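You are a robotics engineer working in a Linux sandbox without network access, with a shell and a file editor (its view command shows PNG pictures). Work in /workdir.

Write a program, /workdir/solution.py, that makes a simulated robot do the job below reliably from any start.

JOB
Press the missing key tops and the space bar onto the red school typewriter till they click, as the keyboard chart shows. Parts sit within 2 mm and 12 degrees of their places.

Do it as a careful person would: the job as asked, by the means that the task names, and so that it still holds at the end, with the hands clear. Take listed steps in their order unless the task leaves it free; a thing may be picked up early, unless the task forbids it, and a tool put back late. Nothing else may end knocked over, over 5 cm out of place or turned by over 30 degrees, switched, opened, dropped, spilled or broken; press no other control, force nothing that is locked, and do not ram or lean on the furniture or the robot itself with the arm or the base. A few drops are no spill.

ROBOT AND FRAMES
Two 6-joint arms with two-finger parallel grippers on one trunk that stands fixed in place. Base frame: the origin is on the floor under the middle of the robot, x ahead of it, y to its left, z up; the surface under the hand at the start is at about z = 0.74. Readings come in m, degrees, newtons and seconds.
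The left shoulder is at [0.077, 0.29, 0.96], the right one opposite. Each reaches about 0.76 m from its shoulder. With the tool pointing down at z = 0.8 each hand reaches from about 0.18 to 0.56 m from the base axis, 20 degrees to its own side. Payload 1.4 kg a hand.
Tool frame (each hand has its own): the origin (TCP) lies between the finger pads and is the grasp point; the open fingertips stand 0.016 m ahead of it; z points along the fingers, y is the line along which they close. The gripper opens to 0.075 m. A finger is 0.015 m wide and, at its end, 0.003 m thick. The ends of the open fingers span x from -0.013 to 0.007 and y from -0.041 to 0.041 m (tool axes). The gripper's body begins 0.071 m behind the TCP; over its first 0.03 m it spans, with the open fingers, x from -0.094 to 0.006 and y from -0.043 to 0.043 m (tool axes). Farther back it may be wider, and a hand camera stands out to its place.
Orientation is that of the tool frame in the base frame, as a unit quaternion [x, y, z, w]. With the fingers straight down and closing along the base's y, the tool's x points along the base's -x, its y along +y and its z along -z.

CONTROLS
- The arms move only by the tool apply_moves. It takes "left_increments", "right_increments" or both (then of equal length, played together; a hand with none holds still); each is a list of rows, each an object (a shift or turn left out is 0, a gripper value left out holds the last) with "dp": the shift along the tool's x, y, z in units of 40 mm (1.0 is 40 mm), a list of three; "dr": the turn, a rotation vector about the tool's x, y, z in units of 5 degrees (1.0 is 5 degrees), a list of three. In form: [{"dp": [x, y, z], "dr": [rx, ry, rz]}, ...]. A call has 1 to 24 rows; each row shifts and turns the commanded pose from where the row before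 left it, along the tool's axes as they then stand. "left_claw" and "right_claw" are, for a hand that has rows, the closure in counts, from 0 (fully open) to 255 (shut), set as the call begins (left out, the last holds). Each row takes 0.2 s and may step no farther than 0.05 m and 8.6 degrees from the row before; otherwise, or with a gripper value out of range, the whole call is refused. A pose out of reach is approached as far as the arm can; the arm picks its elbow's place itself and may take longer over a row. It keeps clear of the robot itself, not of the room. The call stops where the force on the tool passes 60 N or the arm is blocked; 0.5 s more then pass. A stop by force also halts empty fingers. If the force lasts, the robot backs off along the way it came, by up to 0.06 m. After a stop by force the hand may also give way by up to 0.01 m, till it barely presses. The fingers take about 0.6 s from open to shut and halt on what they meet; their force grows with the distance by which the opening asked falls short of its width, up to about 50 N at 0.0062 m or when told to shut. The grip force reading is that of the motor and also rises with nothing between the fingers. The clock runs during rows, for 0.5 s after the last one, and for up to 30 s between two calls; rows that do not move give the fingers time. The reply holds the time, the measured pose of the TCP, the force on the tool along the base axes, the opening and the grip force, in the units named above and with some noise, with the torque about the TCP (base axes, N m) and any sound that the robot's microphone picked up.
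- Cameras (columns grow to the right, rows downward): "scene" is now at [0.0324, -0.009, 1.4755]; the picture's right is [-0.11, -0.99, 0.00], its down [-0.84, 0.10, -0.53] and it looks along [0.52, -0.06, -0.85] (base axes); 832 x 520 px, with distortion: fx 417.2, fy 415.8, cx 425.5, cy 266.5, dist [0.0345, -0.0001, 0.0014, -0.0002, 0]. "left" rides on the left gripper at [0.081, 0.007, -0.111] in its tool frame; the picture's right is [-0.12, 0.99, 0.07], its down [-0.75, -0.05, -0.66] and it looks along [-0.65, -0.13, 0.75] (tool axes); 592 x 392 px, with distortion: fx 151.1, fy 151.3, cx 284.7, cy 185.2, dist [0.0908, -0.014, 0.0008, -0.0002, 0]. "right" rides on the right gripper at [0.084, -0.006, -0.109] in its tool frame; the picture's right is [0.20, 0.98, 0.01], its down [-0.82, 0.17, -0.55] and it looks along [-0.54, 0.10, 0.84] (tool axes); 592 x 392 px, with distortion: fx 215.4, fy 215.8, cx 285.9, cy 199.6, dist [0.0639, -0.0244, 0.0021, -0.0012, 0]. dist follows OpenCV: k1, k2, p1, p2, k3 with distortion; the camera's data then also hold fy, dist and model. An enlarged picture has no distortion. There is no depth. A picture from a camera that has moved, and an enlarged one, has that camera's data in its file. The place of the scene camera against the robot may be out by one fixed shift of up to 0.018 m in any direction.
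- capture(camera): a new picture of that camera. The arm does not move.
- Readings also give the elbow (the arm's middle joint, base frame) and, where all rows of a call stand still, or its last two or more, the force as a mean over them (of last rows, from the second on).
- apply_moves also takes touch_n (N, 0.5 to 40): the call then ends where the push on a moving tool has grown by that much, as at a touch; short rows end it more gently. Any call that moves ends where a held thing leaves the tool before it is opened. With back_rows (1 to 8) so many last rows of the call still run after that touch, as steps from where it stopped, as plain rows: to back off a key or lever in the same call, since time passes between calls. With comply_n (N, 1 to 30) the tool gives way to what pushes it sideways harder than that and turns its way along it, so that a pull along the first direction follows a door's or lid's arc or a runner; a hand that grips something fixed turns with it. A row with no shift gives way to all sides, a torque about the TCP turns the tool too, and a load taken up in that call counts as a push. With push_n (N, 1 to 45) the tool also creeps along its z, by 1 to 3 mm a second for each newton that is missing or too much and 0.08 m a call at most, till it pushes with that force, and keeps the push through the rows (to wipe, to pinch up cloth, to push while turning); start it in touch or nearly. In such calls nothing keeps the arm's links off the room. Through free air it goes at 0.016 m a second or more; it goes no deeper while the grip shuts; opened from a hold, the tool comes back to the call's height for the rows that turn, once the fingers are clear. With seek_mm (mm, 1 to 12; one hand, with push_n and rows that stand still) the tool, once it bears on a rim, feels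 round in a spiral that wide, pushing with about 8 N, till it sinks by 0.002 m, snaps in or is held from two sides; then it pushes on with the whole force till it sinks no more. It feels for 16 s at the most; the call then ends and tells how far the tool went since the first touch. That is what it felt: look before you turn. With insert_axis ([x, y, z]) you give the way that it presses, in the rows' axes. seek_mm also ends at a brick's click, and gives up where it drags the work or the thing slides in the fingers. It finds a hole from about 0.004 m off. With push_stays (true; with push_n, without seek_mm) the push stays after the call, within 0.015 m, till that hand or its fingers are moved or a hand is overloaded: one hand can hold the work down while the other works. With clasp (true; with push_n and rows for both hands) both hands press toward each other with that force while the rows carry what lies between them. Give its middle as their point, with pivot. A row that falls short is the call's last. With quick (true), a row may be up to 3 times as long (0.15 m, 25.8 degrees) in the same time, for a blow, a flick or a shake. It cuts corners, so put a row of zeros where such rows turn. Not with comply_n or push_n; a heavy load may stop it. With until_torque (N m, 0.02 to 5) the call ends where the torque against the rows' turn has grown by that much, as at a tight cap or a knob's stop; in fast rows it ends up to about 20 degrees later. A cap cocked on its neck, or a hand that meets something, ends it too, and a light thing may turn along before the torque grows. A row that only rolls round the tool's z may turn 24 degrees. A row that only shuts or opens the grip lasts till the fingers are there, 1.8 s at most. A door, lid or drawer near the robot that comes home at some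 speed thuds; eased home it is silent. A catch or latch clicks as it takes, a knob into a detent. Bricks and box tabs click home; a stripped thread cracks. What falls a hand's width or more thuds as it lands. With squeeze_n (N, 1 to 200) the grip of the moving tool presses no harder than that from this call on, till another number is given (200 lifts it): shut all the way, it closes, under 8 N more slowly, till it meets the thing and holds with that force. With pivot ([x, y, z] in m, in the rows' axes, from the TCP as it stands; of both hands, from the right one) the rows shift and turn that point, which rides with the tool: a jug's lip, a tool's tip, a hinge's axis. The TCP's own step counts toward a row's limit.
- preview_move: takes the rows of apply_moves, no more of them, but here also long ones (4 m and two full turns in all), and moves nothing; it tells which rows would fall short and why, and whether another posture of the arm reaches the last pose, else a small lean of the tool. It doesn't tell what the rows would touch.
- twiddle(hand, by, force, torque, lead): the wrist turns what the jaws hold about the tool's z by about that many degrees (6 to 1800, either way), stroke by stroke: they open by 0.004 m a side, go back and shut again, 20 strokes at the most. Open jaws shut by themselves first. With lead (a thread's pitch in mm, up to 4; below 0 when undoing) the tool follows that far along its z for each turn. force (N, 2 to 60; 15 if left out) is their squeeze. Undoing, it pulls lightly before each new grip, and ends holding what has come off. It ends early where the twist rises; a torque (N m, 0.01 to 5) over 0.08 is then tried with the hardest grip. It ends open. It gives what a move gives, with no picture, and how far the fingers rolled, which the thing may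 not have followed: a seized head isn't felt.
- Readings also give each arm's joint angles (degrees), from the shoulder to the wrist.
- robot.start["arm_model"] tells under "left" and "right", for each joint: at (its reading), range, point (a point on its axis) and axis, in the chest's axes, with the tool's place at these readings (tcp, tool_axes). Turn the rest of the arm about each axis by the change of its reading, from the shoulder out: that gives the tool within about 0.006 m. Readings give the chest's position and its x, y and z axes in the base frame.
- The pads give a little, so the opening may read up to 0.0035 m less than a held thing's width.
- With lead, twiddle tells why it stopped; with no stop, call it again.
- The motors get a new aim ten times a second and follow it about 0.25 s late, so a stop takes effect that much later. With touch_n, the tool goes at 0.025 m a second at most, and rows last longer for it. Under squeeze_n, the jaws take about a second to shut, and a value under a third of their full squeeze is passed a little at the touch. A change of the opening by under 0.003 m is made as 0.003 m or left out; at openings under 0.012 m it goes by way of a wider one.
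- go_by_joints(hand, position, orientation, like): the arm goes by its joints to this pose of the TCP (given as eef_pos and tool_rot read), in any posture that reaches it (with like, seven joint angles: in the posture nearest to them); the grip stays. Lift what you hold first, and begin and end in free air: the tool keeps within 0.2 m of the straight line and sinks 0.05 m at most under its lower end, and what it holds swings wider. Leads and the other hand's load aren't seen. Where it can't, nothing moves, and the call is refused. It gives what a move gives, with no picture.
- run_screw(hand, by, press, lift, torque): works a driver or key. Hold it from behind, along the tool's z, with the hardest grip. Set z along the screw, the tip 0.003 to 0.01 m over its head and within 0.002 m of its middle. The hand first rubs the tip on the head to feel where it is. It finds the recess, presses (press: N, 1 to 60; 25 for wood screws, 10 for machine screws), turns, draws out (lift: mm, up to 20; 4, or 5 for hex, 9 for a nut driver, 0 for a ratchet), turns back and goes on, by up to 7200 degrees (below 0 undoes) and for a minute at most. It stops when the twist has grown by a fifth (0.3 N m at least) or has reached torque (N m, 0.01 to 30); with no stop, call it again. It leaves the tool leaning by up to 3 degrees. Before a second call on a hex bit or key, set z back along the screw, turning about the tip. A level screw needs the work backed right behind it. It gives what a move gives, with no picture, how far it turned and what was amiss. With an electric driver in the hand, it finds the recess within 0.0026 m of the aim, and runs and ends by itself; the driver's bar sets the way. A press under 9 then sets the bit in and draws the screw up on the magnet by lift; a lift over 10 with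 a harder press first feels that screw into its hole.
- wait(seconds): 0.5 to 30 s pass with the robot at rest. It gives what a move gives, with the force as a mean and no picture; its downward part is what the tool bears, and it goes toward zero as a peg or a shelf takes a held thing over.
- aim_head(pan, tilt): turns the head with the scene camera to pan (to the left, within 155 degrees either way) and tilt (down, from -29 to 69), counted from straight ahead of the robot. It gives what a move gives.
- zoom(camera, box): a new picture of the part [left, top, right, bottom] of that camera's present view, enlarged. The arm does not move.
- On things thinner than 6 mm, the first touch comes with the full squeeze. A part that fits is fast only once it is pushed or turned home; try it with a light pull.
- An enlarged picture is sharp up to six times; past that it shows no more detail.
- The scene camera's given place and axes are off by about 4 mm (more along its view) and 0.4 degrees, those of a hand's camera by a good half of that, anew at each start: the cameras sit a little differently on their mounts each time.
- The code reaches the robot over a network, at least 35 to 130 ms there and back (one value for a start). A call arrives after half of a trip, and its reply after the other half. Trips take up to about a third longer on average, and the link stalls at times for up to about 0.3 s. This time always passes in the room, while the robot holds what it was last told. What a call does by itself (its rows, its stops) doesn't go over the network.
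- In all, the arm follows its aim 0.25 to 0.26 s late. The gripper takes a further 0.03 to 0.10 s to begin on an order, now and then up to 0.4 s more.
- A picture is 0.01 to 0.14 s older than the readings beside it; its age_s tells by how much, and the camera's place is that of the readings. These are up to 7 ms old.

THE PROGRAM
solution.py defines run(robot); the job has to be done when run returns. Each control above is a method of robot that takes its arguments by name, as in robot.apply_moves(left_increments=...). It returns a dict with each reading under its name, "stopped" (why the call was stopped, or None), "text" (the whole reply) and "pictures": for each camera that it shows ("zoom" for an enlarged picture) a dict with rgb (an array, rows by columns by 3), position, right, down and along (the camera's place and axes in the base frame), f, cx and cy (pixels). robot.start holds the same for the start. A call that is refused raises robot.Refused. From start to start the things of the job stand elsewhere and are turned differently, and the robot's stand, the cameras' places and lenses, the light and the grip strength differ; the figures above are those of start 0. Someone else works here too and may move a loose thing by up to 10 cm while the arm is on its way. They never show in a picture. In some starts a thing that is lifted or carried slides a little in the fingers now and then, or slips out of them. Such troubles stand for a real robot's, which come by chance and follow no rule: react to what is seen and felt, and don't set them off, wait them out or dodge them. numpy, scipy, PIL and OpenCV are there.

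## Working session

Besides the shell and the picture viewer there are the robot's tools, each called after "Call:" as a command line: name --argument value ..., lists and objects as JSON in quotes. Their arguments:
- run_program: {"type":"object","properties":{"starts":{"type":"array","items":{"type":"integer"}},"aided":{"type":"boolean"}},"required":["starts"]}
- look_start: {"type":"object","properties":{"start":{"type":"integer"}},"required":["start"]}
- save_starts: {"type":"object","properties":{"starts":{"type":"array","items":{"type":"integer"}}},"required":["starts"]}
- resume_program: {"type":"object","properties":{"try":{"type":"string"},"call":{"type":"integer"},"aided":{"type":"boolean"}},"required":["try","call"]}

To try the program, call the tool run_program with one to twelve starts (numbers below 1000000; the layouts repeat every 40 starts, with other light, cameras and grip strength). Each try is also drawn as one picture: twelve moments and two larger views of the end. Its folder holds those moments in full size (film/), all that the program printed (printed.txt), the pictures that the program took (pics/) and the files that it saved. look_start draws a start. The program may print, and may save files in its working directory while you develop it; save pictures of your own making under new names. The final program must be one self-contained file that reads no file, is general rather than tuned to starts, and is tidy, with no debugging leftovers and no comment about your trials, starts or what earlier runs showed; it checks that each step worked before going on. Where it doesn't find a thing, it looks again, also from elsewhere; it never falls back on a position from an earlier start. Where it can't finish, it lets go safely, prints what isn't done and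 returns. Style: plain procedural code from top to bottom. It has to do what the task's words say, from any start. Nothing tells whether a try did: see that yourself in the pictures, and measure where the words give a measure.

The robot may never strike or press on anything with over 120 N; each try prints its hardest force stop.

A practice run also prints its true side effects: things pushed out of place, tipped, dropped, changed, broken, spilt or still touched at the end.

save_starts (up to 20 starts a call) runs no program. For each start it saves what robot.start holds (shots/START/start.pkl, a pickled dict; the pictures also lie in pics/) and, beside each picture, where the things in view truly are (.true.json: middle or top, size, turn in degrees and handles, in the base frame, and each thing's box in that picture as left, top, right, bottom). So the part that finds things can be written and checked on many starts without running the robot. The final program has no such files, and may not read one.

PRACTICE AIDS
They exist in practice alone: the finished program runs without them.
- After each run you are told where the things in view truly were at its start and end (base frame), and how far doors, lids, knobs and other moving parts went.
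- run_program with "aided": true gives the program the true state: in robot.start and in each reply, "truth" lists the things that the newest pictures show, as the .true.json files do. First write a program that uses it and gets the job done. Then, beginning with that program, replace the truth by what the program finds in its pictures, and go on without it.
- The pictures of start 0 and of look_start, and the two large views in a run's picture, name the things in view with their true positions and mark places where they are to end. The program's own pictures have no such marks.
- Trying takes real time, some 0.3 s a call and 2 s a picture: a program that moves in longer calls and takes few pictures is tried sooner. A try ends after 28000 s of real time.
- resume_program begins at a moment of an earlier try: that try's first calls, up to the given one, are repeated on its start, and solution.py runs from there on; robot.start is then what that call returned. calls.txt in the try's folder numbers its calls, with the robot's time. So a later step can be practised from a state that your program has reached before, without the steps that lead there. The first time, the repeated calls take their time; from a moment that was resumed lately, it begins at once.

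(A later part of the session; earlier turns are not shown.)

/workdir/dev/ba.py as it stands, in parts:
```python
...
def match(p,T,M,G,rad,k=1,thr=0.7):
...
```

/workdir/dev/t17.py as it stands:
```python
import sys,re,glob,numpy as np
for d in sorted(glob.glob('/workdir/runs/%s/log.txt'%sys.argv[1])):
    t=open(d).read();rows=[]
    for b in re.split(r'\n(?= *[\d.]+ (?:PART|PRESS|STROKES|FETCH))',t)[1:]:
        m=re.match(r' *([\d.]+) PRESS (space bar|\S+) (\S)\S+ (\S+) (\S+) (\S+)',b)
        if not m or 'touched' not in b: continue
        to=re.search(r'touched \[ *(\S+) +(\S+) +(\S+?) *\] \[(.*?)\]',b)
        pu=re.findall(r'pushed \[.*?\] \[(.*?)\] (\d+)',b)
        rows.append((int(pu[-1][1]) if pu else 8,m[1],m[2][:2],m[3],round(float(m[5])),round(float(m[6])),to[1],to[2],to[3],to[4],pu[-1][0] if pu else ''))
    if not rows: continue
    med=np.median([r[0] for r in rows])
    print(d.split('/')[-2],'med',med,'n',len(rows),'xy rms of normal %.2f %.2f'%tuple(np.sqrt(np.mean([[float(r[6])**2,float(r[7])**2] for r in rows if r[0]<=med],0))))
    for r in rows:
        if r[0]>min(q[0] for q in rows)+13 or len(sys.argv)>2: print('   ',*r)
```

```bash
cd /workdir; python3 dev/t17.py '027_*' all | python3 -c "
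import sys,numpy as np
G={}
for l in sys.stdin:
    w=l.split()
    if 'med' in l: med=float(w[2]);continue
    if w[2]=='sp' or w[4]!='0' or med>30: continue
    G.setdefault((round(float(w[6])/.6),round(float(w[7])/.6)),[]).append(int(w[0])>med+12)
print('      ',' '.join('%5.1f'%(x*.6) for x in range(-4,5)))
for y in range(4,-7,-1): print('%5.1f '%(y*.6),' '.join('%5s'%('%d/%d'%(sum(G[x,y]),len(G[x,y])) if (x,y) in G else '.') for x in range(-4,5)))
"; python3 dev/sm.py 030_start80 030_start81 030_start85 | grep -c . ; cat > dev/fe.py <<'E'
import sys,re,glob
for run in sys.argv[1:]:
  for d in sorted(glob.glob('/workdir/runs/%s/log.txt'%run)):
    print('==',d.split('/')[-2]);cnt={}
    for b in re.split(r'\n(?= *[\d.]+ (?:PART|PRESS|STROKES|FETCH))',open(d).read())[1:]:
        m=re.match(r" *([\d.]+) FETCH (\S+)",b)
        if not m: continue
        cnt[m[2]]=cnt.get(m[2],0)+1
        if cnt[m[2]]>2: continue
        o=[]
        for l in b.split('\n'):
            l=re.sub(r'\[ +','[',l);w=l.split()
            if ' seek ' in l: o.append('s%s:%s'%(w[2],w[3])+'(%.0f,%.0f,%.0f)'%tuple(float(x.strip('[]')) for x in w[4:7]))
            if ' pinched ' in l: o.append('p%s:%s'%(w[2],w[3]))
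            if ' lie ' in l:
                z=re.findall(r'\[(.*?)\]',l)[1].split()[2];t=re.search(r'\] (\S+) \((\S+), (\d+)\)',l)
                o.append('L%s:%s z%.0f'%(w[2],w[3],float(z))+(' t%s dy%.0f'%(t[3],(float(t[1])-float(t[2])+180)%360-180) if t else ''))
            if 'limit at' in l: o.append('STOP')
            if 'SETBACK' in l: o.append('!'+' '.join(w[-2:]))
        print(m[1],m[2],*o)
E
python3 dev/fe.py '030_start8?'
```

```text
        -2.4  -1.8  -1.2  -0.6   0.0   0.6   1.2   1.8   2.4
  2.4      .     .     .   0/1   0/1     .     .     .     .
  1.8      .     .   0/4   0/5   0/2     .     .     .     .
  1.2    0/1     .   0/7   0/9   0/3   0/5   0/5   1/1     .
  0.6      .   1/2   0/4   0/7  0/14  0/11   0/2   0/1     .
  0.0      .   0/1   0/7  0/12  0/16   0/4   0/3   0/2   0/1
 -0.6      .   0/1   0/4   0/3   0/5   0/9   0/3   0/1     .
 -1.2      .     .   3/4     .   0/3   2/8     .     .     .
 -1.8      .     .   1/1     .   3/3   1/1     .     .     .
 -2.4      .     .     .     .   2/2   1/1     .     .     .
 -3.0      .     .     .   1/1     .     .     .     .     .
 -3.6      .     .     .     .     .     .     .     .     .
138
== 030_start80
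93.6 SHIFT s#51:0.53(-61,35,-5) s#60:0.52(-62,35,-4) p#65:9.0 L#75:0.97 z0 p#80:16.6 L#90:0.99 z1
303.0 N s#145:0.57(-4,-192,3) s#154:0.61(-4,-192,6) p#159:0.0 !picked up
332.0 N s#168:0.62(-2,-193,4) s#177:0.61(-3,-194,6) p#182:0.0 !picked up
742.4 V s#470:0.43(103,-11,-21) s#479:0.59(105,-13,-21) p#484:13.1 L#494:1.05 z-1 t180 dy-2 p#499:14.1 L#509:1.06 z0 t90 dy-3 p#514:14.1 L#524:1.12 z1 t0 dy-1
952.8 X s#574:0.45(-23,35,-4) s#583:0.42(-22,38,-10) p#588:14.1 L#598:1.11 z1 t0 dy-1
1050.7 Z s#629:0.48(158,-25,-21) s#638:0.62(160,-25,-21) p#643:14.4 L#653:1.12 z1 t0 dy-4
1157.7 SHIFT s#689:0.46(-1,17,-7) s#698:0.44(-2,17,-4) p#703:17.0 L#713:1.04 z0 p#718:17.0 L#728:1.07 z1
1288.6 L s#760:0.37(-50,-8,-9) s#769:0.44(-51,-9,-7) p#774:14.4 L#784:1.11 z0 t90 dy-0 p#789:14.1 L#799:1.14 z1 t0 dy-1
1462.5 K s#838:0.4(52,-98,48) s#847:0.4(53,-98,46) p#852:14.1 L#862:1.13 z1 t0 dy-1
1676.9 G s#929:0.57(-9,-195,2) s#938:0.61(-10,-194,5) p#943:14.7 L#953:0.7 z0 !made out
1723.7 G s#962:0.48(-24,-21,-10) s#971:0.59(-24,-20,-6) p#976:14.7 L#986:0.7 z0 !made out
2320.6 D s#1379:0.27(7,-58,-5) s#1388:0.41(6,-58,-4) p#1393:14.4 L#1403:0.88 z0 p#1408:0.0 !picked up
2376.0 D s#1417:0.36(-22,-27,-9) s#1426:0.47(-23,-27,-9) p#1431:14.7 L#1441:1.05 z-1 p#1446:13.1 L#1456:1.06 z0 p#1461:13.1 L#1471:1.13 z1
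== 030_start81
174.5 SHIFT s#104:0.58(-70,51,-8) s#113:0.59(-70,51,-7) p#118:14.0 L#128:1.04 z1
341.7 N s#179:0.48(8,-189,8) s#188:0.54(7,-188,7) p#193:15.4 L#203:1.01 z0 p#208:13.3 L#218:1.11 z1
526.4 V s#270:0.59(58,-18,-11) s#279:0.59(59,-18,-8) p#284:14.3 L#294:1.13 z1 t0 dy5
682.3 X s#348:0.48(-32,77,-12) s#357:0.43(-33,77,-13) p#362:15.0 L#372:1.04 z-1 t180 dy0 p#377:12.4 L#387:1.09 z0 t90 dy179 p#392:14.0 L#402:1.09 z0 t90 dy179 p#407:13.9 L#417:1.07 z0 t90 dy178 p#422:12.4 L#432:1.04 z0 t90 dy-1 p#437:12.4 L#447:1.11 z1 t0 dy178
969.2 Z s#480:0.62(-156,-94,3) s#489:0.61(168,-25,-20) p#494:15.1 L#504:1.04 z-1 t180 dy-177 p#509:13.3 L#519:1.1 z0 t90 dy5 p#524:8.6 L#534:1.04 z0 t90 dy5 p#539:13.3 L#549:1.14 z1 t0 dy4
1189.6 SHIFT s#583:0.3(-47,-42,-13) s#592:0.15(-48,-42,-10) p#597:7.7 !picked up
1605.6 L s#900:0.39(-26,-4,-4) s#909:0.37(-26,-4,-5) p#914:14.4 L#924:1.04 z0 t90 dy127 p#929:15.8 L#939:0.77 z-1 t90 dy-77 p#944:15.8 L#954:1.05 z0 t90 dy143 p#959:15.8 L#969:0.77 z-1 t90 dy-93 p#974:15.7 L#984:1.06 z0 t90 dy-39 p#989:16.0 L#999:0.76 z-1 t90 dy167 p#1004:15.7 L#1014:1.05 z0 t90 dy141 p#1019:15.8 L#1029:0.76 z-1 t90 dy-25 p#1034:15.7 !set upright
1908.2 L s#1047:0.4(-40,25,-8) s#1056:0.36(-41,25,-7) p#1061:8.6 L#1071:1.0 z0 t90 dy-173 p#1076:13.3 L#1086:0.68 z0 t0 dy7 !made out
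2149.6 K s#1165:0.56(38,-85,34) s#1174:0.55(38,-86,35) STOP STOP p#1179:0.0 !picked up
2180.2 K s#1188:0.55(38,-85,33) s#1197:0.56(38,-86,36) STOP STOP p#1202:0.0 !picked up
2581.3 J s#1467:0.53(11,-31,-6) s#1476:0.55(11,-30,-8) p#1481:15.0 L#1491:1.13 z1 t0 dy0
2727.9 G s#1537:0.38(-164,-147,2) s#1546:0.53(166,-78,-14) p#1551:8.5 L#1561:0.96 z0 t90 dy3 p#1566:13.3 L#1576:1.12 z1 t0 dy-1
2920.0 D s#1624:0.59(188,-8,-20) s#1633:0.38(-142,-87,27) p#1638:0.0 !picked up
2952.7 D s#1647:0.62(-135,-78,2) s#1656:0.49(-140,-84,18) p#1661:0.0 !picked up
3413.0 A s#1945:0.44(-18,-47,-3) s#1954:0.42(-18,-47,-5) p#1959:15.5 L#1969:1.03 z0 t90 dy-3 p#1974:13.3 L#1984:1.15 z1 t0 dy1
== 030_start85
93.8 SHIFT s#52:0.59(-74,36,-6) s#61:0.62(-75,37,-6) p#66:15.8 L#76:1.02 z1
229.6 N s#118:0.58(2,-88,33) s#127:0.52(1,-89,35) p#132:3.7 !picked up
265.9 N s#141:0.56(3,-86,36) s#150:0.5(3,-86,35) p#155:8.1 !the fingers
740.0 V s#434:0.58(76,-31,-8) s#443:0.6(75,-30,-8) p#448:13.9 L#458:1.13 z1 t0 dy0
894.9 X s#505:0.57(-66,44,-8) s#514:0.52(-67,44,-11) p#519:12.7 L#529:1.04 z-1 t180 dy-1 p#534:13.6 L#544:1.07 z0 t90 dy0 p#549:13.6 L#559:1.11 z1 t0 dy-1
1025.9 Z s#573:0.19(-118,-76,25) s#582:0.18(-118,-94,23) p#587:14.3 !the fingers
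1060.7 Z s#596:0.19(-85,-34,88) s#605:0.1(-109,-13,96) !not found
1522.3 K s#898:0.58(38,-87,36) s#907:0.53(39,-86,35) p#912:0.0 !picked up
1552.2 K s#921:0.56(39,-86,36) s#930:0.53(39,-85,36) p#935:0.0 !picked up
1951.4 J s#1200:0.5(-5,6,-6) s#1209:0.46(-5,8,-8) p#1214:16.1 L#1224:0.93 z0 t0 dy-7 p#1229:13.9 L#1239:1.03 z0 t90 dy2 p#1244:13.6 L#1254:1.13 z1 t0 dy0
2145.8 G s#1300:0.59(-65,-101,33) s#1309:0.55(-65,-101,34) p#1314:12.1 !the fingers
2174.2 G s#1323:0.62(-64,-99,31) s#1332:0.58(-65,-99,33) p#1337:13.3 !the fingers
2441.8 D s#1479:0.59(182,-58,-21) s#1488:0.55(-84,-195,3) p#1493:15.5 L#1503:1.04 z-1 t180 dy-5 p#1508:12.7 L#1518:1.04 z0 t90 dy-2 p#1523:12.7 L#1533:1.12 z1 t0 dy-2
```

```bash
cd /workdir && wc -l dev/p*.py && cat dev/p0.py dev/p2.py
```

```text
  160 dev/p0.py
  201 dev/p1.py
  138 dev/p2.py
  211 dev/p3.py
  103 dev/p4.py
  214 dev/p5.py
  171 dev/p6.py
  164 dev/p7.py
  133 dev/p9.py
 1495 total
"""Fit the missing key tops and the space bar to the school typewriter.

The hand cameras locate the keyboard and the racks by their lettering, and every approach is
corrected from those pictures. Lengths are in millimetres, angles in degrees, poses are 4 x 4.
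A thing's own frame has x to the right, y to its back and z up. A part's frame lies in its top face.
"""
from contextlib import suppress
from functools import lru_cache
from itertools import product
from types import SimpleNamespace

import cv2
import numpy as np
from numpy.linalg import inv, norm
from scipy.ndimage import minimum_filter
from scipy.optimize import linear_sum_assignment
from scipy.spatial.transform import Rotation
import pickle, time  #D
np.set_printoptions(suppress=True, linewidth=200, precision=2)  #D

LIMIT = 99  #D
HANDS = {"left": 1, "right": -1}

# Outlines of the lettering, in tenths of a millimetre from the middle of a key.
@GLYPHS
GLYPHS["fingertips"] = "-12,0 12,0 21,13 35,100 -35,100 -21,13"
GLYPHS["socket"] = "-11,-30 11,-30 11,30 -11,30"
GLYPH_FIELDS = {"SHIFT": (7.0, 2.8), "fingertips": (8.0, 5.0)}

# Rows of the keyboard: legends, x of the first key, pitch, y, z.
FITTED_ROWS = [
    (list("234567890"), -77.7, 18.49, -48.75, 66.4),
    (list("QWERTYUIOP") + ["half"], -87.1, 18.39, -67.8, 57.45),
    ([";", "cent"], 83.1, 17.95, -86.35, 48.5),
    ([",", "/"], 55.5, 36.75, -105.25, 39.5),
]
PLAIN_ROWS = [
    (["-"], 88.7, 0.0, -48.75, 66.4),
    (["BACK", "TAB"], -98.5, 210.0, -48.75, 66.4),
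    (["REL"], 117.0, 0.0, -77.0, 48.5),
    (["LOCK"], -99.5, 0.0, -86.35, 48.5),
    (["."], 73.9, 0.0, -105.25, 39.5),
]
MISSING_ROWS = [
    (["space bar"], 8.0, 0.0, -124.6, 37.0),
    (["SHIFT"], 111.05, 0.0, -106.2, 39.5),
    (list("MNBVCXZ"), 36.95, -18.49, -105.05, 39.5),
    (["SHIFT"], -94.1, 0.0, -106.2, 39.5),
    (list("LKJHGFDSA"), 65.0, -18.13, -86.35, 48.5),
]
COLOURS = {"2QAZ0P;/- half cent": (205, 140, 138), "3WSX9OL.": (195, 170, 62), "4EDC8IK,": (105, 155, 98),
           "5RFV6TGB7YHNUJM": (110, 150, 185)}
IVORY, RED = (205, 200, 180), (150, 65, 60)
KEY_SIZE = (14.3, 13.0, 10.0)
PART_SIZES = {"SHIFT": (16.7, 13.0, 10.0), "space bar": (124.6, 15.0, 11.0)}
CUBE = np.array(list(product((-1, 1), repeat=3)))

# Boxes round the typewriter: left, right, front, back, top.
TYPEWRITER_BOXES = [
    (-125, 140, -150, -75, 50),
    (-130, 145, -75, -35, 70),
    (-130, 145, -35, 55, 110),
    (-165, 175, 55, 148, 150),
    (-182, -140, 15, 130, 150),
]
# For sliding it: its outline, how its weight bears on the table, and where to take it with which opening:
# by its front rim or by the top of its paper table.
FOOTPRINT = np.array([(x, y, 0) for x in np.linspace(-128, 142, 8) for y in np.linspace(-144, 140, 8)
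                      if x in (-128, 142) or y in (-144, 140)])
CARRIAGE_CORNERS = np.array(list(product((-170, 0, 175), (55, 145), (0,))) + [(-128, -144, 0), (142, -144, 0)])
WEIGHT_CENTRE, FEET_RADIUS = (5.0, 10.0), 133.0
HANDLES = [((8.0, -139.5, 26.0), 25), ((-95.0, 133.0, 130.0), 60), ((105.0, 133.0, 130.0), 60)]

# The racks: pegs, label, and the board's half width, front, top, bottom and back without and with the bar.
PEGS = [(47.63 * column, 41.69 * row, 0.0) for row in (1, 0, -1) for column in (-1, 0, 1)]
BAR_PEGS, PEG_TOP = (0.0, 83.5, 1.0), -5.5
LABEL = list(zip("KEYTOPS", (-20.67, -13.92, -7.54, 0.84, 7.52, 14.58, 21.0)))
LABEL_Y, LABEL_Z, LABEL_SIZE = -69.5, -15.35, 0.885
BOARD_SIDE, BOARD_FRONT, BOARD_TOP, BOARD_BOTTOM = 78.95, -76.95, -15.7, -23.7
BOARD_BACKS = (70.9, 100.3)

# The corner of the fingertips that faces the camera, in the tool frame.
FINGERTIP = (6.5, 0.0, 16.0)
# Points on the gripper's body, wrist and camera that have to stay off the typewriter.
HAND_POINTS = np.array(list(product((6, -45, -90), (-65, -30, 0, 30, 65), (-68,)))
                       + list(product((-10, -80), (-35, 35), (-130, -190)))
                       + list(product((65, 100), (-20, 20), (-95, -125))), float)

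# How far from their expected places marks are sought, pass by pass.
NEAR, FAR, WIDE = (8, 2.5), (25, 8, 2.5), (70, 25, 8, 2.5)


class Setback(Exception):
    """A step did not work out."""


# ---------------------------------------------------------------- geometry

def shift(x=0.0, y=0.0, z=0.0):
    pose = np.eye(4)
    pose[:3, 3] = x, y, z
    return pose


def turn(x=0.0, y=0.0, z=0.0):
    pose = np.eye(4)
    pose[:3, :3] = cv2.Rodrigues(np.radians([x, y, z]))[0]
    return pose


def scaled(factor):
    return np.diag([factor, factor, factor, 1.0])


def rigid(pose):
    return pose @ scaled(1 / norm(pose[:3, 0]))


def turn_of(pose):
    return Rotation.from_matrix(pose[:3, :3]).as_rotvec(degrees=True)


def yaw_of(pose):
    return np.degrees(np.arctan2(-pose[0, 1], pose[1, 1]))


def bearing_of(vectors):
    return np.degrees(np.arctan2(vectors[..., 1], vectors[..., 0]))


def attitude(heading, lean):
    """The tool with its fingers down, leaning so that they point toward the heading. Also takes arrays."""
    angles = np.stack(np.broadcast_arrays(heading, 180 - np.asarray(lean)), axis=-1)
    poses = np.tile(np.eye(4), (angles.size // 2, 1, 1))
    poses[:, :3, :3] = Rotation.from_euler("ZY", angles.reshape(-1, 2), degrees=True).as_matrix()
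    return poses.reshape(*angles.shape[:-1], 4, 4)


def apply(matrix, points):
    return np.asarray(points, float) @ matrix[:3, :3].T + matrix[:3, 3]


def project(matrix, points):
    rays = apply(matrix, points)
    return rays[..., :2] / np.maximum(rays[..., 2:], 1e-3)


def unit(vectors):
    return vectors / norm(vectors, axis=-1, keepdims=True)


def dot(first, second):
    return (first * second).sum(axis=-1)


def carried(poses, points):
    """Where points of the hand are, for any array of tool poses."""
    return points @ np.swapaxes(poses[..., :3, :3], -1, -2) + poses[..., None, :3, 3]


# ---------------------------------------------------------------- moving the arms

def tool_pose(job, hand):
    pose = shift(*1000 * np.array(job.now[hand + "_eef_pos"]))
    pose[:3, :3] = Rotation.from_quat(job.now[hand + "_tool_rot"]).as_matrix()
    return pose


def opening(job, hand):
    return 1000 * job.now[hand + "_width"]


def shoulder_of(hand):
    return np.array([60.0, 300.0 * HANDS[hand], 960.0])


def reach_margin(hand, poses):
    """Roughly how many millimetres tool poses lie inside what the arm can do."""
    across, fingers = poses[..., :3, 0], poses[..., :3, 2]
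    wrist = poses[..., :3, 3] - 166 * fingers - 45 * across - shoulder_of(hand)
    outward = unit(wrist * [1, 1, 0])
    normal = np.cross([0, 0, 1], outward)
    link = unit(fingers - normal * dot(fingers, normal)[..., None])
    radius, height = dot(wrist - 74 * link, outward) - 20, (wrist - 74 * link)[..., 2]
    upper, lower, span = 264.0, 252.3, np.hypot(radius, height)
    bend = np.arccos(np.clip((span ** 2 - upper ** 2 - lower ** 2) / (2 * upper * lower), -1, 1))
    shoulder = np.arctan2(radius, height) - np.arctan2(lower * np.sin(bend), upper + lower * np.cos(bend))
    pitch = np.degrees(np.arctan2(dot(link, outward), link[..., 2]) % (2 * np.pi) - shoulder - bend) - 13.8
    level = np.cross(normal, link)
    roll = np.degrees(np.arctan2(dot(np.cross(level, across), fingers), dot(level, across)))
    x, y, z = np.moveaxis(carried(poses, HAND_POINTS), -1, 0)
    off_trunk = np.max([x - 160, abs(y) - 420, z - 880], axis=0).min(axis=-1)
    return np.min([upper + lower - span, span - 170, 2 * (88 - abs(pitch)), 2 * (118 - abs(roll)), 2 * off_trunk], axis=0)


def clearance(job, hand, poses, points=HAND_POINTS):
    """How far points of the hand stay from the typewriter."""
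    if job.keyboard is None:
        return np.full(poses.shape[:-2], np.inf)
    x, y, z = np.moveaxis(carried(inv(frame_of(job, job.keyboard, hand)) @ poses, points), -1, 0)
    return np.min([np.max([left - x, x - right, front - y, y - back, z - top], axis=0).min(axis=-1)
                   for left, right, front, back, top in TYPEWRITER_BOXES], axis=0)


def play(job, hand, rows, width=None, **options):
    if width is not None:
        options[hand + "_claw"] = int(np.clip(round(255 * (1 - width / 75)), 0, 255))
    for first in range(0, len(rows), 24):
        job.now = job.robot.apply_moves(**{hand + "_increments": rows[first:first + 24]}, **options)
        job.sounds.append(str(job.now.get("heard") or ""))
        extra = {k: v for k, v in job.now.items() if not k.startswith(("left_", "right_", "chest", "head", "stopped in", "stops so")) and k not in ("text", "pictures", "truth", "clock") and v is not None and "joints allow" not in k}  #D
        extra and note(job, "  !", str(extra).replace("the commanded pose is now the measured one", "").replace("the force on the tool changed by as much as was asked; the commanded pose now lies on the row's line, as far along as the tool got", "touch").replace("approached as far as the arm can", "")[:300])  #D
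        for part in job.parts:
            if part.on == hand and (opening(job, hand) < 7 or "left the tool" in job.now["text"]):
                part.on, part.place = None, tool_pose(job, hand)
                raise Setback("it slipped from the fingers")
        if job.now["stopped"] or "out of reach" in job.now["text"]:
            break


def follow(job, hand, poses, width=None, **options):
    rows = []
    for before, after in zip([tool_pose(job, hand)] + poses, poses):
        step = inv(before) @ after
        rows.append({"dp": (step[:3, 3] / 40).tolist(), "dr": (turn_of(step) / 5).tolist()})
    play(job, hand, rows, width, **options)


def line(start, goal, stride):
    way, twist = goal[:3, 3] - start[:3, 3], turn_of(inv(start) @ goal)
    count = int(max(norm(way) / stride, norm(twist) / 8)) + 1
    return [shift(*way * i / count) @ start @ turn(*twist * i / count) for i in range(1, count + 1)]


def move(job, hand, goal, stride=10, width=None, **options):
    follow(job, hand, line(tool_pose(job, hand), goal, stride), width, **options)


def plan_way(job, hand, start, goal, margin):
    """Poses along the straight way, raised, drawn in and leaned wherever the typewriter or the arm's reach ask for it."""
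    ends = np.array([[*pose[:3, 3], yaw_of(pose), np.degrees(np.arctan2(-pose[2, 0], -pose[2, 2]))]
                     for pose in (start, goal)])
    way = ends[1] - ends[0]
    shares = np.pad(np.linspace(0, 1, int(max(norm(way[:3]) / 30, norm(way[3:]) / 6)) + 2), 7, mode="edge")
    straight = ends[0] + np.outer(shares, way)
    rise, pull, lean = np.mgrid[0:200:20, 0:140:20, -10:25:5]
    inward = unit((shoulder_of(hand) - straight[:, :3]) * [1, 1, 0])
    span = 65 if job.parts[0].on == hand else 12
    tips = np.array([(span * np.cos(angle) * side, 0, 22 + span * np.sin(angle) * side)
                     for side, angle in product((-1, -0.5, 0, 0.5, 1), -np.radians(ends[:, 4]))])
    lowest = min(start[2, 3], goal[2, 3], 810)
    layers, totals = [], [np.where((rise == 0) & (pull == 0) & (lean == 0), 0, np.inf)]
    for (*place, heading, leaning), back, share in zip(straight, inward, shares):
        poses = attitude(heading, leaning + lean)
        poses[..., :3, 3] = place + pull[..., None] * back + rise[..., None] * [0, 0, 1]
        from_ends = np.minimum(*(norm(poses[..., :2, 3] - end[:2], axis=-1) + abs(heading - end[3]) for end in ends))
        room = clearance(job, hand, poses, np.vstack([HAND_POINTS, tips]))
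        lacks = [3 * (margin - reach_margin(hand, poses)), np.minimum(20 + from_ends / 3, 40) - room,
                 lowest + np.minimum(from_ends / 3, 15) - poses[..., 2, 3]]
        cost = (np.maximum(lacks, 0) ** 2).sum(axis=0) + (rise + pull + 4 * abs(lean)) / 4
        layers.append(poses)
        totals.append(cost + minimum_filter(totals[-1], 3))
    slants = [turn_of(inv(attitude(*end[3:])) @ pose) for end, pose in zip(ends, (start, goal))]
    way, chosen = [goal], totals[0]
    for poses, total, share in zip(layers[::-1], totals[::-1], shares[::-1]):
        best = np.unravel_index((total + minimum_filter(chosen, 3)).argmin(), total.shape)
        chosen = np.full(total.shape, np.inf)
        chosen[best] = 0
        way.append(poses[best] @ turn(*(1 - share) * slants[0] + share * slants[1]))
    return [start] + way[::-1]


def travel(job, hand, goal, width=None):
    """Go through the air, turning the hand by way of straight ahead. Where the arm falls short, keep farther in."""
    for margin in (12, 20, 28, 36):
        way = plan_way(job, hand, tool_pose(job, hand), goal, margin)
        follow(job, hand, [pose for before, after in zip(way, way[1:]) if not np.allclose(before, after)
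                           for pose in line(before, after, 45)], width)
        if job.now["stopped"]:
            break
        if norm(tool_pose(job, hand)[:3, 3] - goal[:3, 3]) < 40:
            return
    raise Setback("the hand did not get there")


def park(job, hand):
    goal = shift(280, 430 * HANDS[hand], 990) @ attitude(25 * HANDS[hand], 12)
    if norm(goal[:3, 3] - tool_pose(job, hand)[:3, 3]) > 40:
        travel(job, hand, goal)


def make_room(job, hand):
    job.working = hand
    for other in HANDS:
        if other != hand:
            park(job, other)
```

```bash
cd /workdir && cat dev/p3.py dev/p4.py
```

```text
# ---------------------------------------------------------------- finding the things

def note(job, *words):  #D
    job.log.write("%6.1f %s\n" % (job.now["clock"], " ".join(str(np.round(w, 2)) if isinstance(w, (float, np.ndarray)) else str(w) for w in words))); job.log.flush()  #D
def snap(job, hand, point, sharpness):
    """An enlarged picture of a point, with so many pixels to the millimetre there."""
    lens = job.robot.start["pictures"][hand]
    eye = tool_pose(job, hand) @ job.mounts[hand]
    x, y, depth = apply(inv(eye), point)
    depth = max(depth, 40)
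    whole = np.array(lens["rgb"].shape[1::-1])
    half = whole / 2 / np.clip(sharpness * depth / lens["f"], 1.1, 6)
    middle = np.clip(np.array([x, y]) / depth * lens["f"] + [lens["cx"], lens["cy"]], half, whole - half)
    box = np.round([*(middle - half), *(middle + half)]).astype(int).tolist()
    reply = job.robot.zoom(camera=hand, box=box)
    job.sounds.append(str(reply.get("heard") or ""))
    job.shots += 1; job.truth = reply.get("truth"); pickle.dump(dict(n=job.shots, hand=hand, eye=eye, tool=tool_pose(job, hand), size=job.size, truth=job.truth), job.dump); job.dump.flush()  #D
    reply.get("heard") and note(job, "  ! heard", reply["heard"])  #D
    return make_view(reply["pictures"]["zoom"], eye)


def frame_of(job, thing, hand):
    """The pose of a thing, scaled to its size. Each arm reads its own pose a little off, so each has its own."""
    return thing.seen.get(hand, thing.level) @ scaled(job.size)


def remember(thing, hand, pose):
    pose = rigid(pose)
    if hand in thing.seen and norm(pose[:3, 3] - thing.seen[hand][:3, 3]) > 25:
        thing.seen.clear()
    thing.seen[hand] = pose
    thing.level = shift(*apply(pose, thing.middle)) @ turn(z=yaw_of(pose)) @ shift(*-thing.middle)


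def parts_on(job, thing):
    return [part for part in job.parts if part.on is thing]


def locate_thing(job, view, thing, pose, centre, searches):
    parts = parts_on(job, thing)
    marks = thing.marks + [(part.name, part.place) for part in parts if part.name in GLYPHS]
    hidden = thing.unread or any(part.name == "space bar" for part in parts)
    for radii in searches:
        found = locate(view, pose, marks, centre, radii, thing.back, hidden)
        if found is not None:
            return found
    return None


def look(job, hand, thing, centre=None, radii=FAR, zoom=1.0):
    """Measure a thing's pose anew, most exactly at the point centre of it. Returns the view, or None."""
    centre = thing.middle if centre is None else centre
    pose = frame_of(job, thing, hand)
    view = snap(job, hand, apply(pose, 0.6 * centre + 0.4 * thing.middle), zoom * thing.sharpness)
    pose = locate_thing(job, view, thing, pose, centre, (NEAR, FAR) if radii is NEAR else (FAR, WIDE))
    pickle.dump(dict(n=job.shots, prior=frame_of(job, thing, hand), pose=pose, centre=centre, back=thing.back, parts=[(p.name, p.place) for p in parts_on(job, thing)]), job.dump)  #D
    job.info = ("#%d" % job.shots, locate.info, None if pose is None else (apply(inv(frame_of(job, thing, hand)) @ pose, centre) - centre).round(1).tolist())  #D
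    if pose is None:
        note(job, "  LOST", *job.info)  #D
        return None
    remember(thing, hand, pose)
    return view


def new_keyboard():
    return SimpleNamespace(spot=spot_keyboard, marks=places_in(FITTED_ROWS), middle=np.array([5.0, -65.0, 57.0]),
                           back=None, unread=False, sharpness=3.0, seen={}, level=None, slid=np.zeros(3))


def new_rack():
    return SimpleNamespace(spot=spot_rack, marks=label_marks(), middle=np.array([0.0, -10.0, -8.0]),
                           back=BOARD_BACKS[0], unread=True, sharpness=2.1, seen={}, level=None, slid=np.zeros(3))


def recognise(job, hand, view, aim, thing):
    """Search a view round the point aim for a thing, and confirm it by a closer look."""
    pose = thing.spot(view, aim, job.size)
    note(job, "spot #%d" % job.shots, thing.spot.__name__, spot.score)  #D
    if pose is not None:
        view = snap(job, hand, apply(pose, thing.middle), 0.75 * thing.sharpness)
        pose = locate_thing(job, view, thing, pose, thing.middle, (FAR, WIDE))
    if pose is not None:
        remember(thing, hand, pose)
        note(job, "found #%d" % job.shots, locate.info, thing.level[:3, 3], yaw_of(thing.level))  #D
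    return pose is not None


def overlook(job, hand, thing):
    """Look at a thing from well above, where the fingers hide nothing of it."""
    middle = apply(frame_of(job, thing, hand), thing.middle)
    bearing = bearing_of(middle - shoulder_of(hand))
    swing, lean, farther = np.mgrid[-45:46:15, 0:60:5, 0:121:20].reshape(3, -1)
    poses = shift(*middle) @ attitude(bearing + swing, lean) @ [shift(20 - 1.2 * way, 0, -200 - way) for way in farther]
    facing = np.cos(np.radians(bearing + swing - yaw_of(thing.level) - 90))
    steepness = bearing_of((inv(thing.level) @ poses @ job.mounts[hand])[:, 1:3, 3] - thing.middle[1:])
    reach = reach_margin(hand, poses)
    room = np.minimum(reach, 30) + 5 * np.minimum(reach, 10) + np.minimum(clearance(job, hand, poses), 60)
    merit = room + 5 * facing - abs(lean - 20) / 5 - farther / 6 + 6 * np.minimum(steepness, 65)
    make_room(job, hand)
    travel(job, hand, poses[merit.argmax()])
    view = look(job, hand, thing, zoom=0.75)
    if view is None and recognise(job, hand, snap(job, hand, middle, 1.2), middle, thing):
        view = look(job, hand, thing, zoom=0.75)
    if view is None:
        raise Setback("lost from sight")
    note(job, " overlook", hand, *job.info)  #D
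    return view


def read_rack(job, hand, rack, sights):
    """Read which part sits on which peg, and which way round. Glare may hide a letter in one of the sights."""
    keys = [part for part in job.parts if part.name in GLYPHS and (part.on is None or part.on is rack)]
    keys.sort(key=lambda part: HANDS[hand] * part.seat[0, 3])
    scores = np.max([[[[match_glyph(view, pose @ shift(*peg) @ turn(z=yaw), part.name, 4)[0] - yaw / 3000 - i / 1e4
                        for yaw in (0, 180)] for peg in PEGS] for i, part in enumerate(keys)]
                     for view, pose in sights], axis=0)
    for part in keys:
        part.on = None
    for i, k in zip(*linear_sum_assignment(-np.maximum(scores.max(axis=2), 0.7))):
        if scores[i, k].max() > 0.78:
            keys[i].on, keys[i].place = rack, shift(*PEGS[k]) @ turn(z=180 * scores[i, k].argmax())
        scores[i, k].max() < 0.88 and note(job, "  peg", k, keys[i].name, scores[i, k])  #D
    rack.unread = False


def find_bar(job, hand, rack, view):
    """The rack that holds the space bar has the longer board."""
    edges = outline_clues(view, frame_of(job, rack, hand), board_corners(BOARD_BACKS[1]), view.warmth, 0.1, 1.5, 4)
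    note(job, "  bar", sum(78 < clue[0][1] for clue in edges))  #D
    if sum(clue[0][1] > 78 for clue in edges) >= 4:
        rack.back = BOARD_BACKS[1]
        job.parts[0].on, job.parts[0].place = rack, shift(*BAR_PEGS)


def survey(job):
    """Look over the table from above, from more and more places, till the keyboard and both racks are found."""
    outlooks = [(320, 260, 985, -10, 2), (420, 150, 985, -25, 12), (300, 400, 985, 25, 5),
                (600, 130, 1020, -18, 40), (520, 80, 985, -25, 20), (200, 470, 985, 60, 0)]
    for (x, y, z, heading, lean), hand in product(outlooks, HANDS):
        if job.keyboard and len(job.racks) == 2:
            return
        side = HANDS[hand]
        make_room(job, hand)
        travel(job, hand, shift(x, side * y, z) @ attitude(side * heading, lean), width=0)
        for ahead, aside in ((10, 40), (170, 50), (170, -200), (310, -170), (20, -190), (-80, 30)):
            aim = apply(shift(x, side * y, 770) @ turn(z=side * heading), (ahead, side * aside, 0))
            wants_rack = len(job.racks) < 2 and all(norm(rack.level[:3, 3] - aim) > 320 for rack in job.racks)
            wants_keyboard = job.keyboard is None and (abs(aim[1]) < 200 or x != outlooks[0][0])
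            if not (wants_rack or wants_keyboard):
                continue
            view = snap(job, hand, aim, 1.7)
            keyboard, rack = new_keyboard(), new_rack()
            if wants_keyboard and recognise(job, hand, view, aim, keyboard):
                job.keyboard = keyboard
            if wants_rack and recognise(job, hand, view, aim, rack):
                if all(norm(rack.level[:3, 3] - other.level[:3, 3]) > 140 for other in job.racks):
                    job.racks.append(rack)
            if job.keyboard and len(job.racks) == 2:
                return
    raise Setback("the typewriter and its two racks were not all found")


def calibrate(job, hand):
    """Learn where the fingertips are as the camera sees things: sight them, then touch a rack's board with them."""
    rack = max(job.racks, key=lambda rack: HANDS[hand] * rack.level[1, 3])
    stances = product([np.array([x, y, BOARD_TOP]) for y in (15, -25) for x in (-23.8, 23.8)],
                      [attitude(90, lean) @ shift(*-np.array(FINGERTIP)) for lean in (15, 25, 8, 35)])
    lane, tips = max(stances, key=lambda stance: ease(job, hand, rack, shift(*stance[0]), stance[1], 75))
    sights = [(overlook(job, hand, rack), frame_of(job, rack, hand))]
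    find_bar(job, hand, rack, sights[0][0])
    face = shift(*FINGERTIP) @ turn(y=90) @ turn(z=-90)
    matches = []
    for height in (75, 40, 12):
        read_rack(job, hand, rack, sights)
        sights.append((approach(job, hand, rack, shift(*lane), tips, height, width=0), frame_of(job, rack, hand)))
        pose = tool_pose(job, hand) @ face
        matches.append(match_glyph(snap(job, hand, pose[:3, 3], 8), pose, "fingertips", 12))
        note(job, "sight #%d" % job.shots, *matches[-1])  #D
    score, offset = max(matches, key=lambda match: match[0])
    if score < 0.8:
        raise Setback("the fingertips were not seen")
    ray, offset = unit(FINGERTIP - job.mounts[hand][:3, 3]), face[:3, :3] @ offset
    job.mounts[hand] = shift(*ray * (ray @ offset) - offset) @ job.mounts[hand]
    ray, lowest = apply(inv(job.mounts[hand]), FINGERTIP), np.inf
    for _ in range(6):
        push(job, hand, rack, 6)
        look_closely(job, hand, rack, shift(*lane))
        camera = inv(frame_of(job, rack, hand)) @ tool_pose(job, hand) @ job.mounts[hand]
        sunk, lowest = lowest - apply(camera, ray)[2], apply(camera, ray)[2]
        note(job, "touch", lowest - BOARD_TOP, job.now[hand + "_force"], *job.info)  #D
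        if sunk < 0.7:
            break
    ratio = (camera[2, 3] - BOARD_TOP) / (camera[2, 3] - lowest)
    note(job, "ratio", "%.4f" % ratio, "gives %.4f" % (job.size / ratio))  #D
    job.mounts[hand] = job.mounts[hand] @ shift(*ray * (1 - ratio))
    move(job, hand, shift(z=60) @ tool_pose(job, hand), 20)
    return ratio


def calibrate_both(job):
    """What both cameras misjudge alike is the size of the things."""
    for hand in HANDS:
        if hand not in job.ratios:
            job.ratios[hand] = calibrate(job, hand)
    ratio = np.mean(list(job.ratios.values()))
    job.size /= ratio
    for hand, mount in job.mounts.items():
        job.mounts[hand] = mount @ shift(*apply(inv(mount), FINGERTIP) * (1 - 1 / ratio))
    note(job, "size %.4f" % job.size)  #D


# ---------------------------------------------------------------- choosing hands and grips

def grip_pose(quarter, lean, depth=5.3, ahead=None):
    """The tool in the frame of a part that it holds by the top, across its width or, at quarter +-90, its depth."""
    ahead = np.interp(lean, (0, 25), (-5, -2)) if ahead is None else ahead
    return turn(z=90 + quarter) @ shift(ahead, 0, -depth) @ attitude(0, lean) @ shift(*-np.array(FINGERTIP))


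def blindness(part, quarter):
    """The cost of a hand that points along the keyboard from its end, and so hides most of it from the camera."""
    return max(part.seat[0, 3] * np.sin(np.radians(quarter)) - 40, 0) / 4


def grips_for(part):
    """(cost, grip). From the front the hand has to lean, for its fingers to clear the row of keys behind."""
    grips = [(8 + abs(lean - 10) / 3 + blindness(part, quarter), grip_pose(quarter, lean))
             for quarter in (90, -90) for lean in range(0, 36, 5)]
    if part.name == "space bar":
        return grips + [(cost + 18, shift(-32 * grip[1, 1]) @ grip) for cost, grip in grips]
    return grips + [(abs(lean - 28) * 0.8, grip_pose(0, lean)) for lean in range(24, 41, 4)]


def presses_for(part):
    """(cost, pose of the shut fingers). The wrist is soft: at a lean far from 13, a press shoves the typewriter away.

    From the front, the row behind keeps the fingertips off a key's middle, and the key may jam.
    """
    stances = [(quarter, lean, -0.5) for quarter in (60, -60, 90, -90) for lean in range(5, 41, 4)]
    stances += [(0, lean, -1.7) for lean in range(24 if part.name in GLYPHS else 8, 41, 4)]
    return [((lean - 13) ** 2 / 12 + abs(abs(quarter) - 60) / 6 + blindness(part, quarter), grip_pose(quarter, lean, 0, ahead))
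            for quarter, lean, ahead in stances]


def ease(job, hand, thing, place, grips, height=30):
    """How much room the arm has to work at a place, and so high above it, with a grip or an array of them."""
    poses = rigid(frame_of(job, thing, hand) @ place) @ grips
    margins = [reach_margin(hand, poses), reach_margin(hand, shift(z=height) @ poses), 8 + 3 * clearance(job, hand, poses)]
    return np.minimum(np.min(margins, axis=0), 35)


def best_hold(job, part, options, source, targets):
    """The hand and the grip, of (cost, grip) options, that best reach source and a target, each (thing, place)."""
    costs, grips = (np.array(column) for column in zip(*options))
    holds = []
    for hand, target in product(HANDS, targets):
        room = np.minimum(ease(job, hand, *source, grips), ease(job, hand, *target, grips))
        merit = room + 2 * np.minimum(room, 14) - costs + 3 * (hand == job.working)
        for failed in part.failed:
            merit -= 10 * (hand == failed.hand) * (norm((grips - failed.grip)[:, :3, :3], axis=(1, 2)) < 0.3)
        best = (merit - 1000 * (room < 3)).argmax()
        holds.append(SimpleNamespace(room=room[best], merit=merit[best], hand=hand, grip=grips[best], target=target))
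    return max(holds, key=lambda hold: (hold.room >= 3, hold.merit))


def plan_press(job, part):
    return best_hold(job, part, presses_for(part), (job.keyboard, part.seat), [(job.keyboard, part.seat)])


def seats_of(job, part):
    return [(job.keyboard, part.seat @ turn(z=yaw)) for yaw in ((0, 180) if part.name == "space bar" else (0,))]


def at_seat(job, part):
    return part.on is job.keyboard and norm(part.place[:3, 3] - part.seat[:3, 3]) < 1


def parts_near(job, place, span):
    """The parts on the keyboard that sit on a stem, or within a span of it in its row."""
    return [part for part in parts_on(job, job.keyboard) if norm((part.place - place)[:2, 3] * (1, 3)) < span]


def direct_carry(job, part, source):
    return best_hold(job, part, grips_for(part), source, seats_of(job, part))


def lone_stems(job, parts):
    """The seats of these parts that are bare, with room for the fingers on both sides."""
    return [(job.keyboard, part.seat) for part in parts
            if part.name in list("ZXCVBNSDFGHJK") and not parts_near(job, part.seat, 25)]


def bare_pegs(job, racks):
    return [(rack, shift(*peg)) for rack in racks for peg in PEGS
            if all(norm(part.place[:2, 3] - peg[:2]) > 25 for part in parts_on(job, rack))]


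def carry_via(job, part, stops):
    """The best carry to a stop, (thing, place), from which the part can later go on to its seat."""
    plans = [SimpleNamespace(room=-np.inf, merit=-np.inf)]
    for stop in stops:
        first = best_hold(job, part, grips_for(part), (part.on, part.place), [stop])
        second = direct_carry(job, part, stop)
        first.room, first.merit = min(first.room, second.room), min(first.merit, second.merit) - 8
        plans.append(first)
    return max(plans, key=lambda plan: plan.merit)


def plan_carry(job, part):
    """Straight to the part's seat if one hand can do that, else to a later key's stem, for the other hand to go on."""
    plan = direct_carry(job, part, (part.on, part.place))
    if part.name in GLYPHS and plan.room < (3 if part.on is job.keyboard else 12):
        return max(plan, carry_via(job, part, lone_stems(job, job.parts[part.rank + 1:])), key=lambda plan: plan.merit)
    return plan
```

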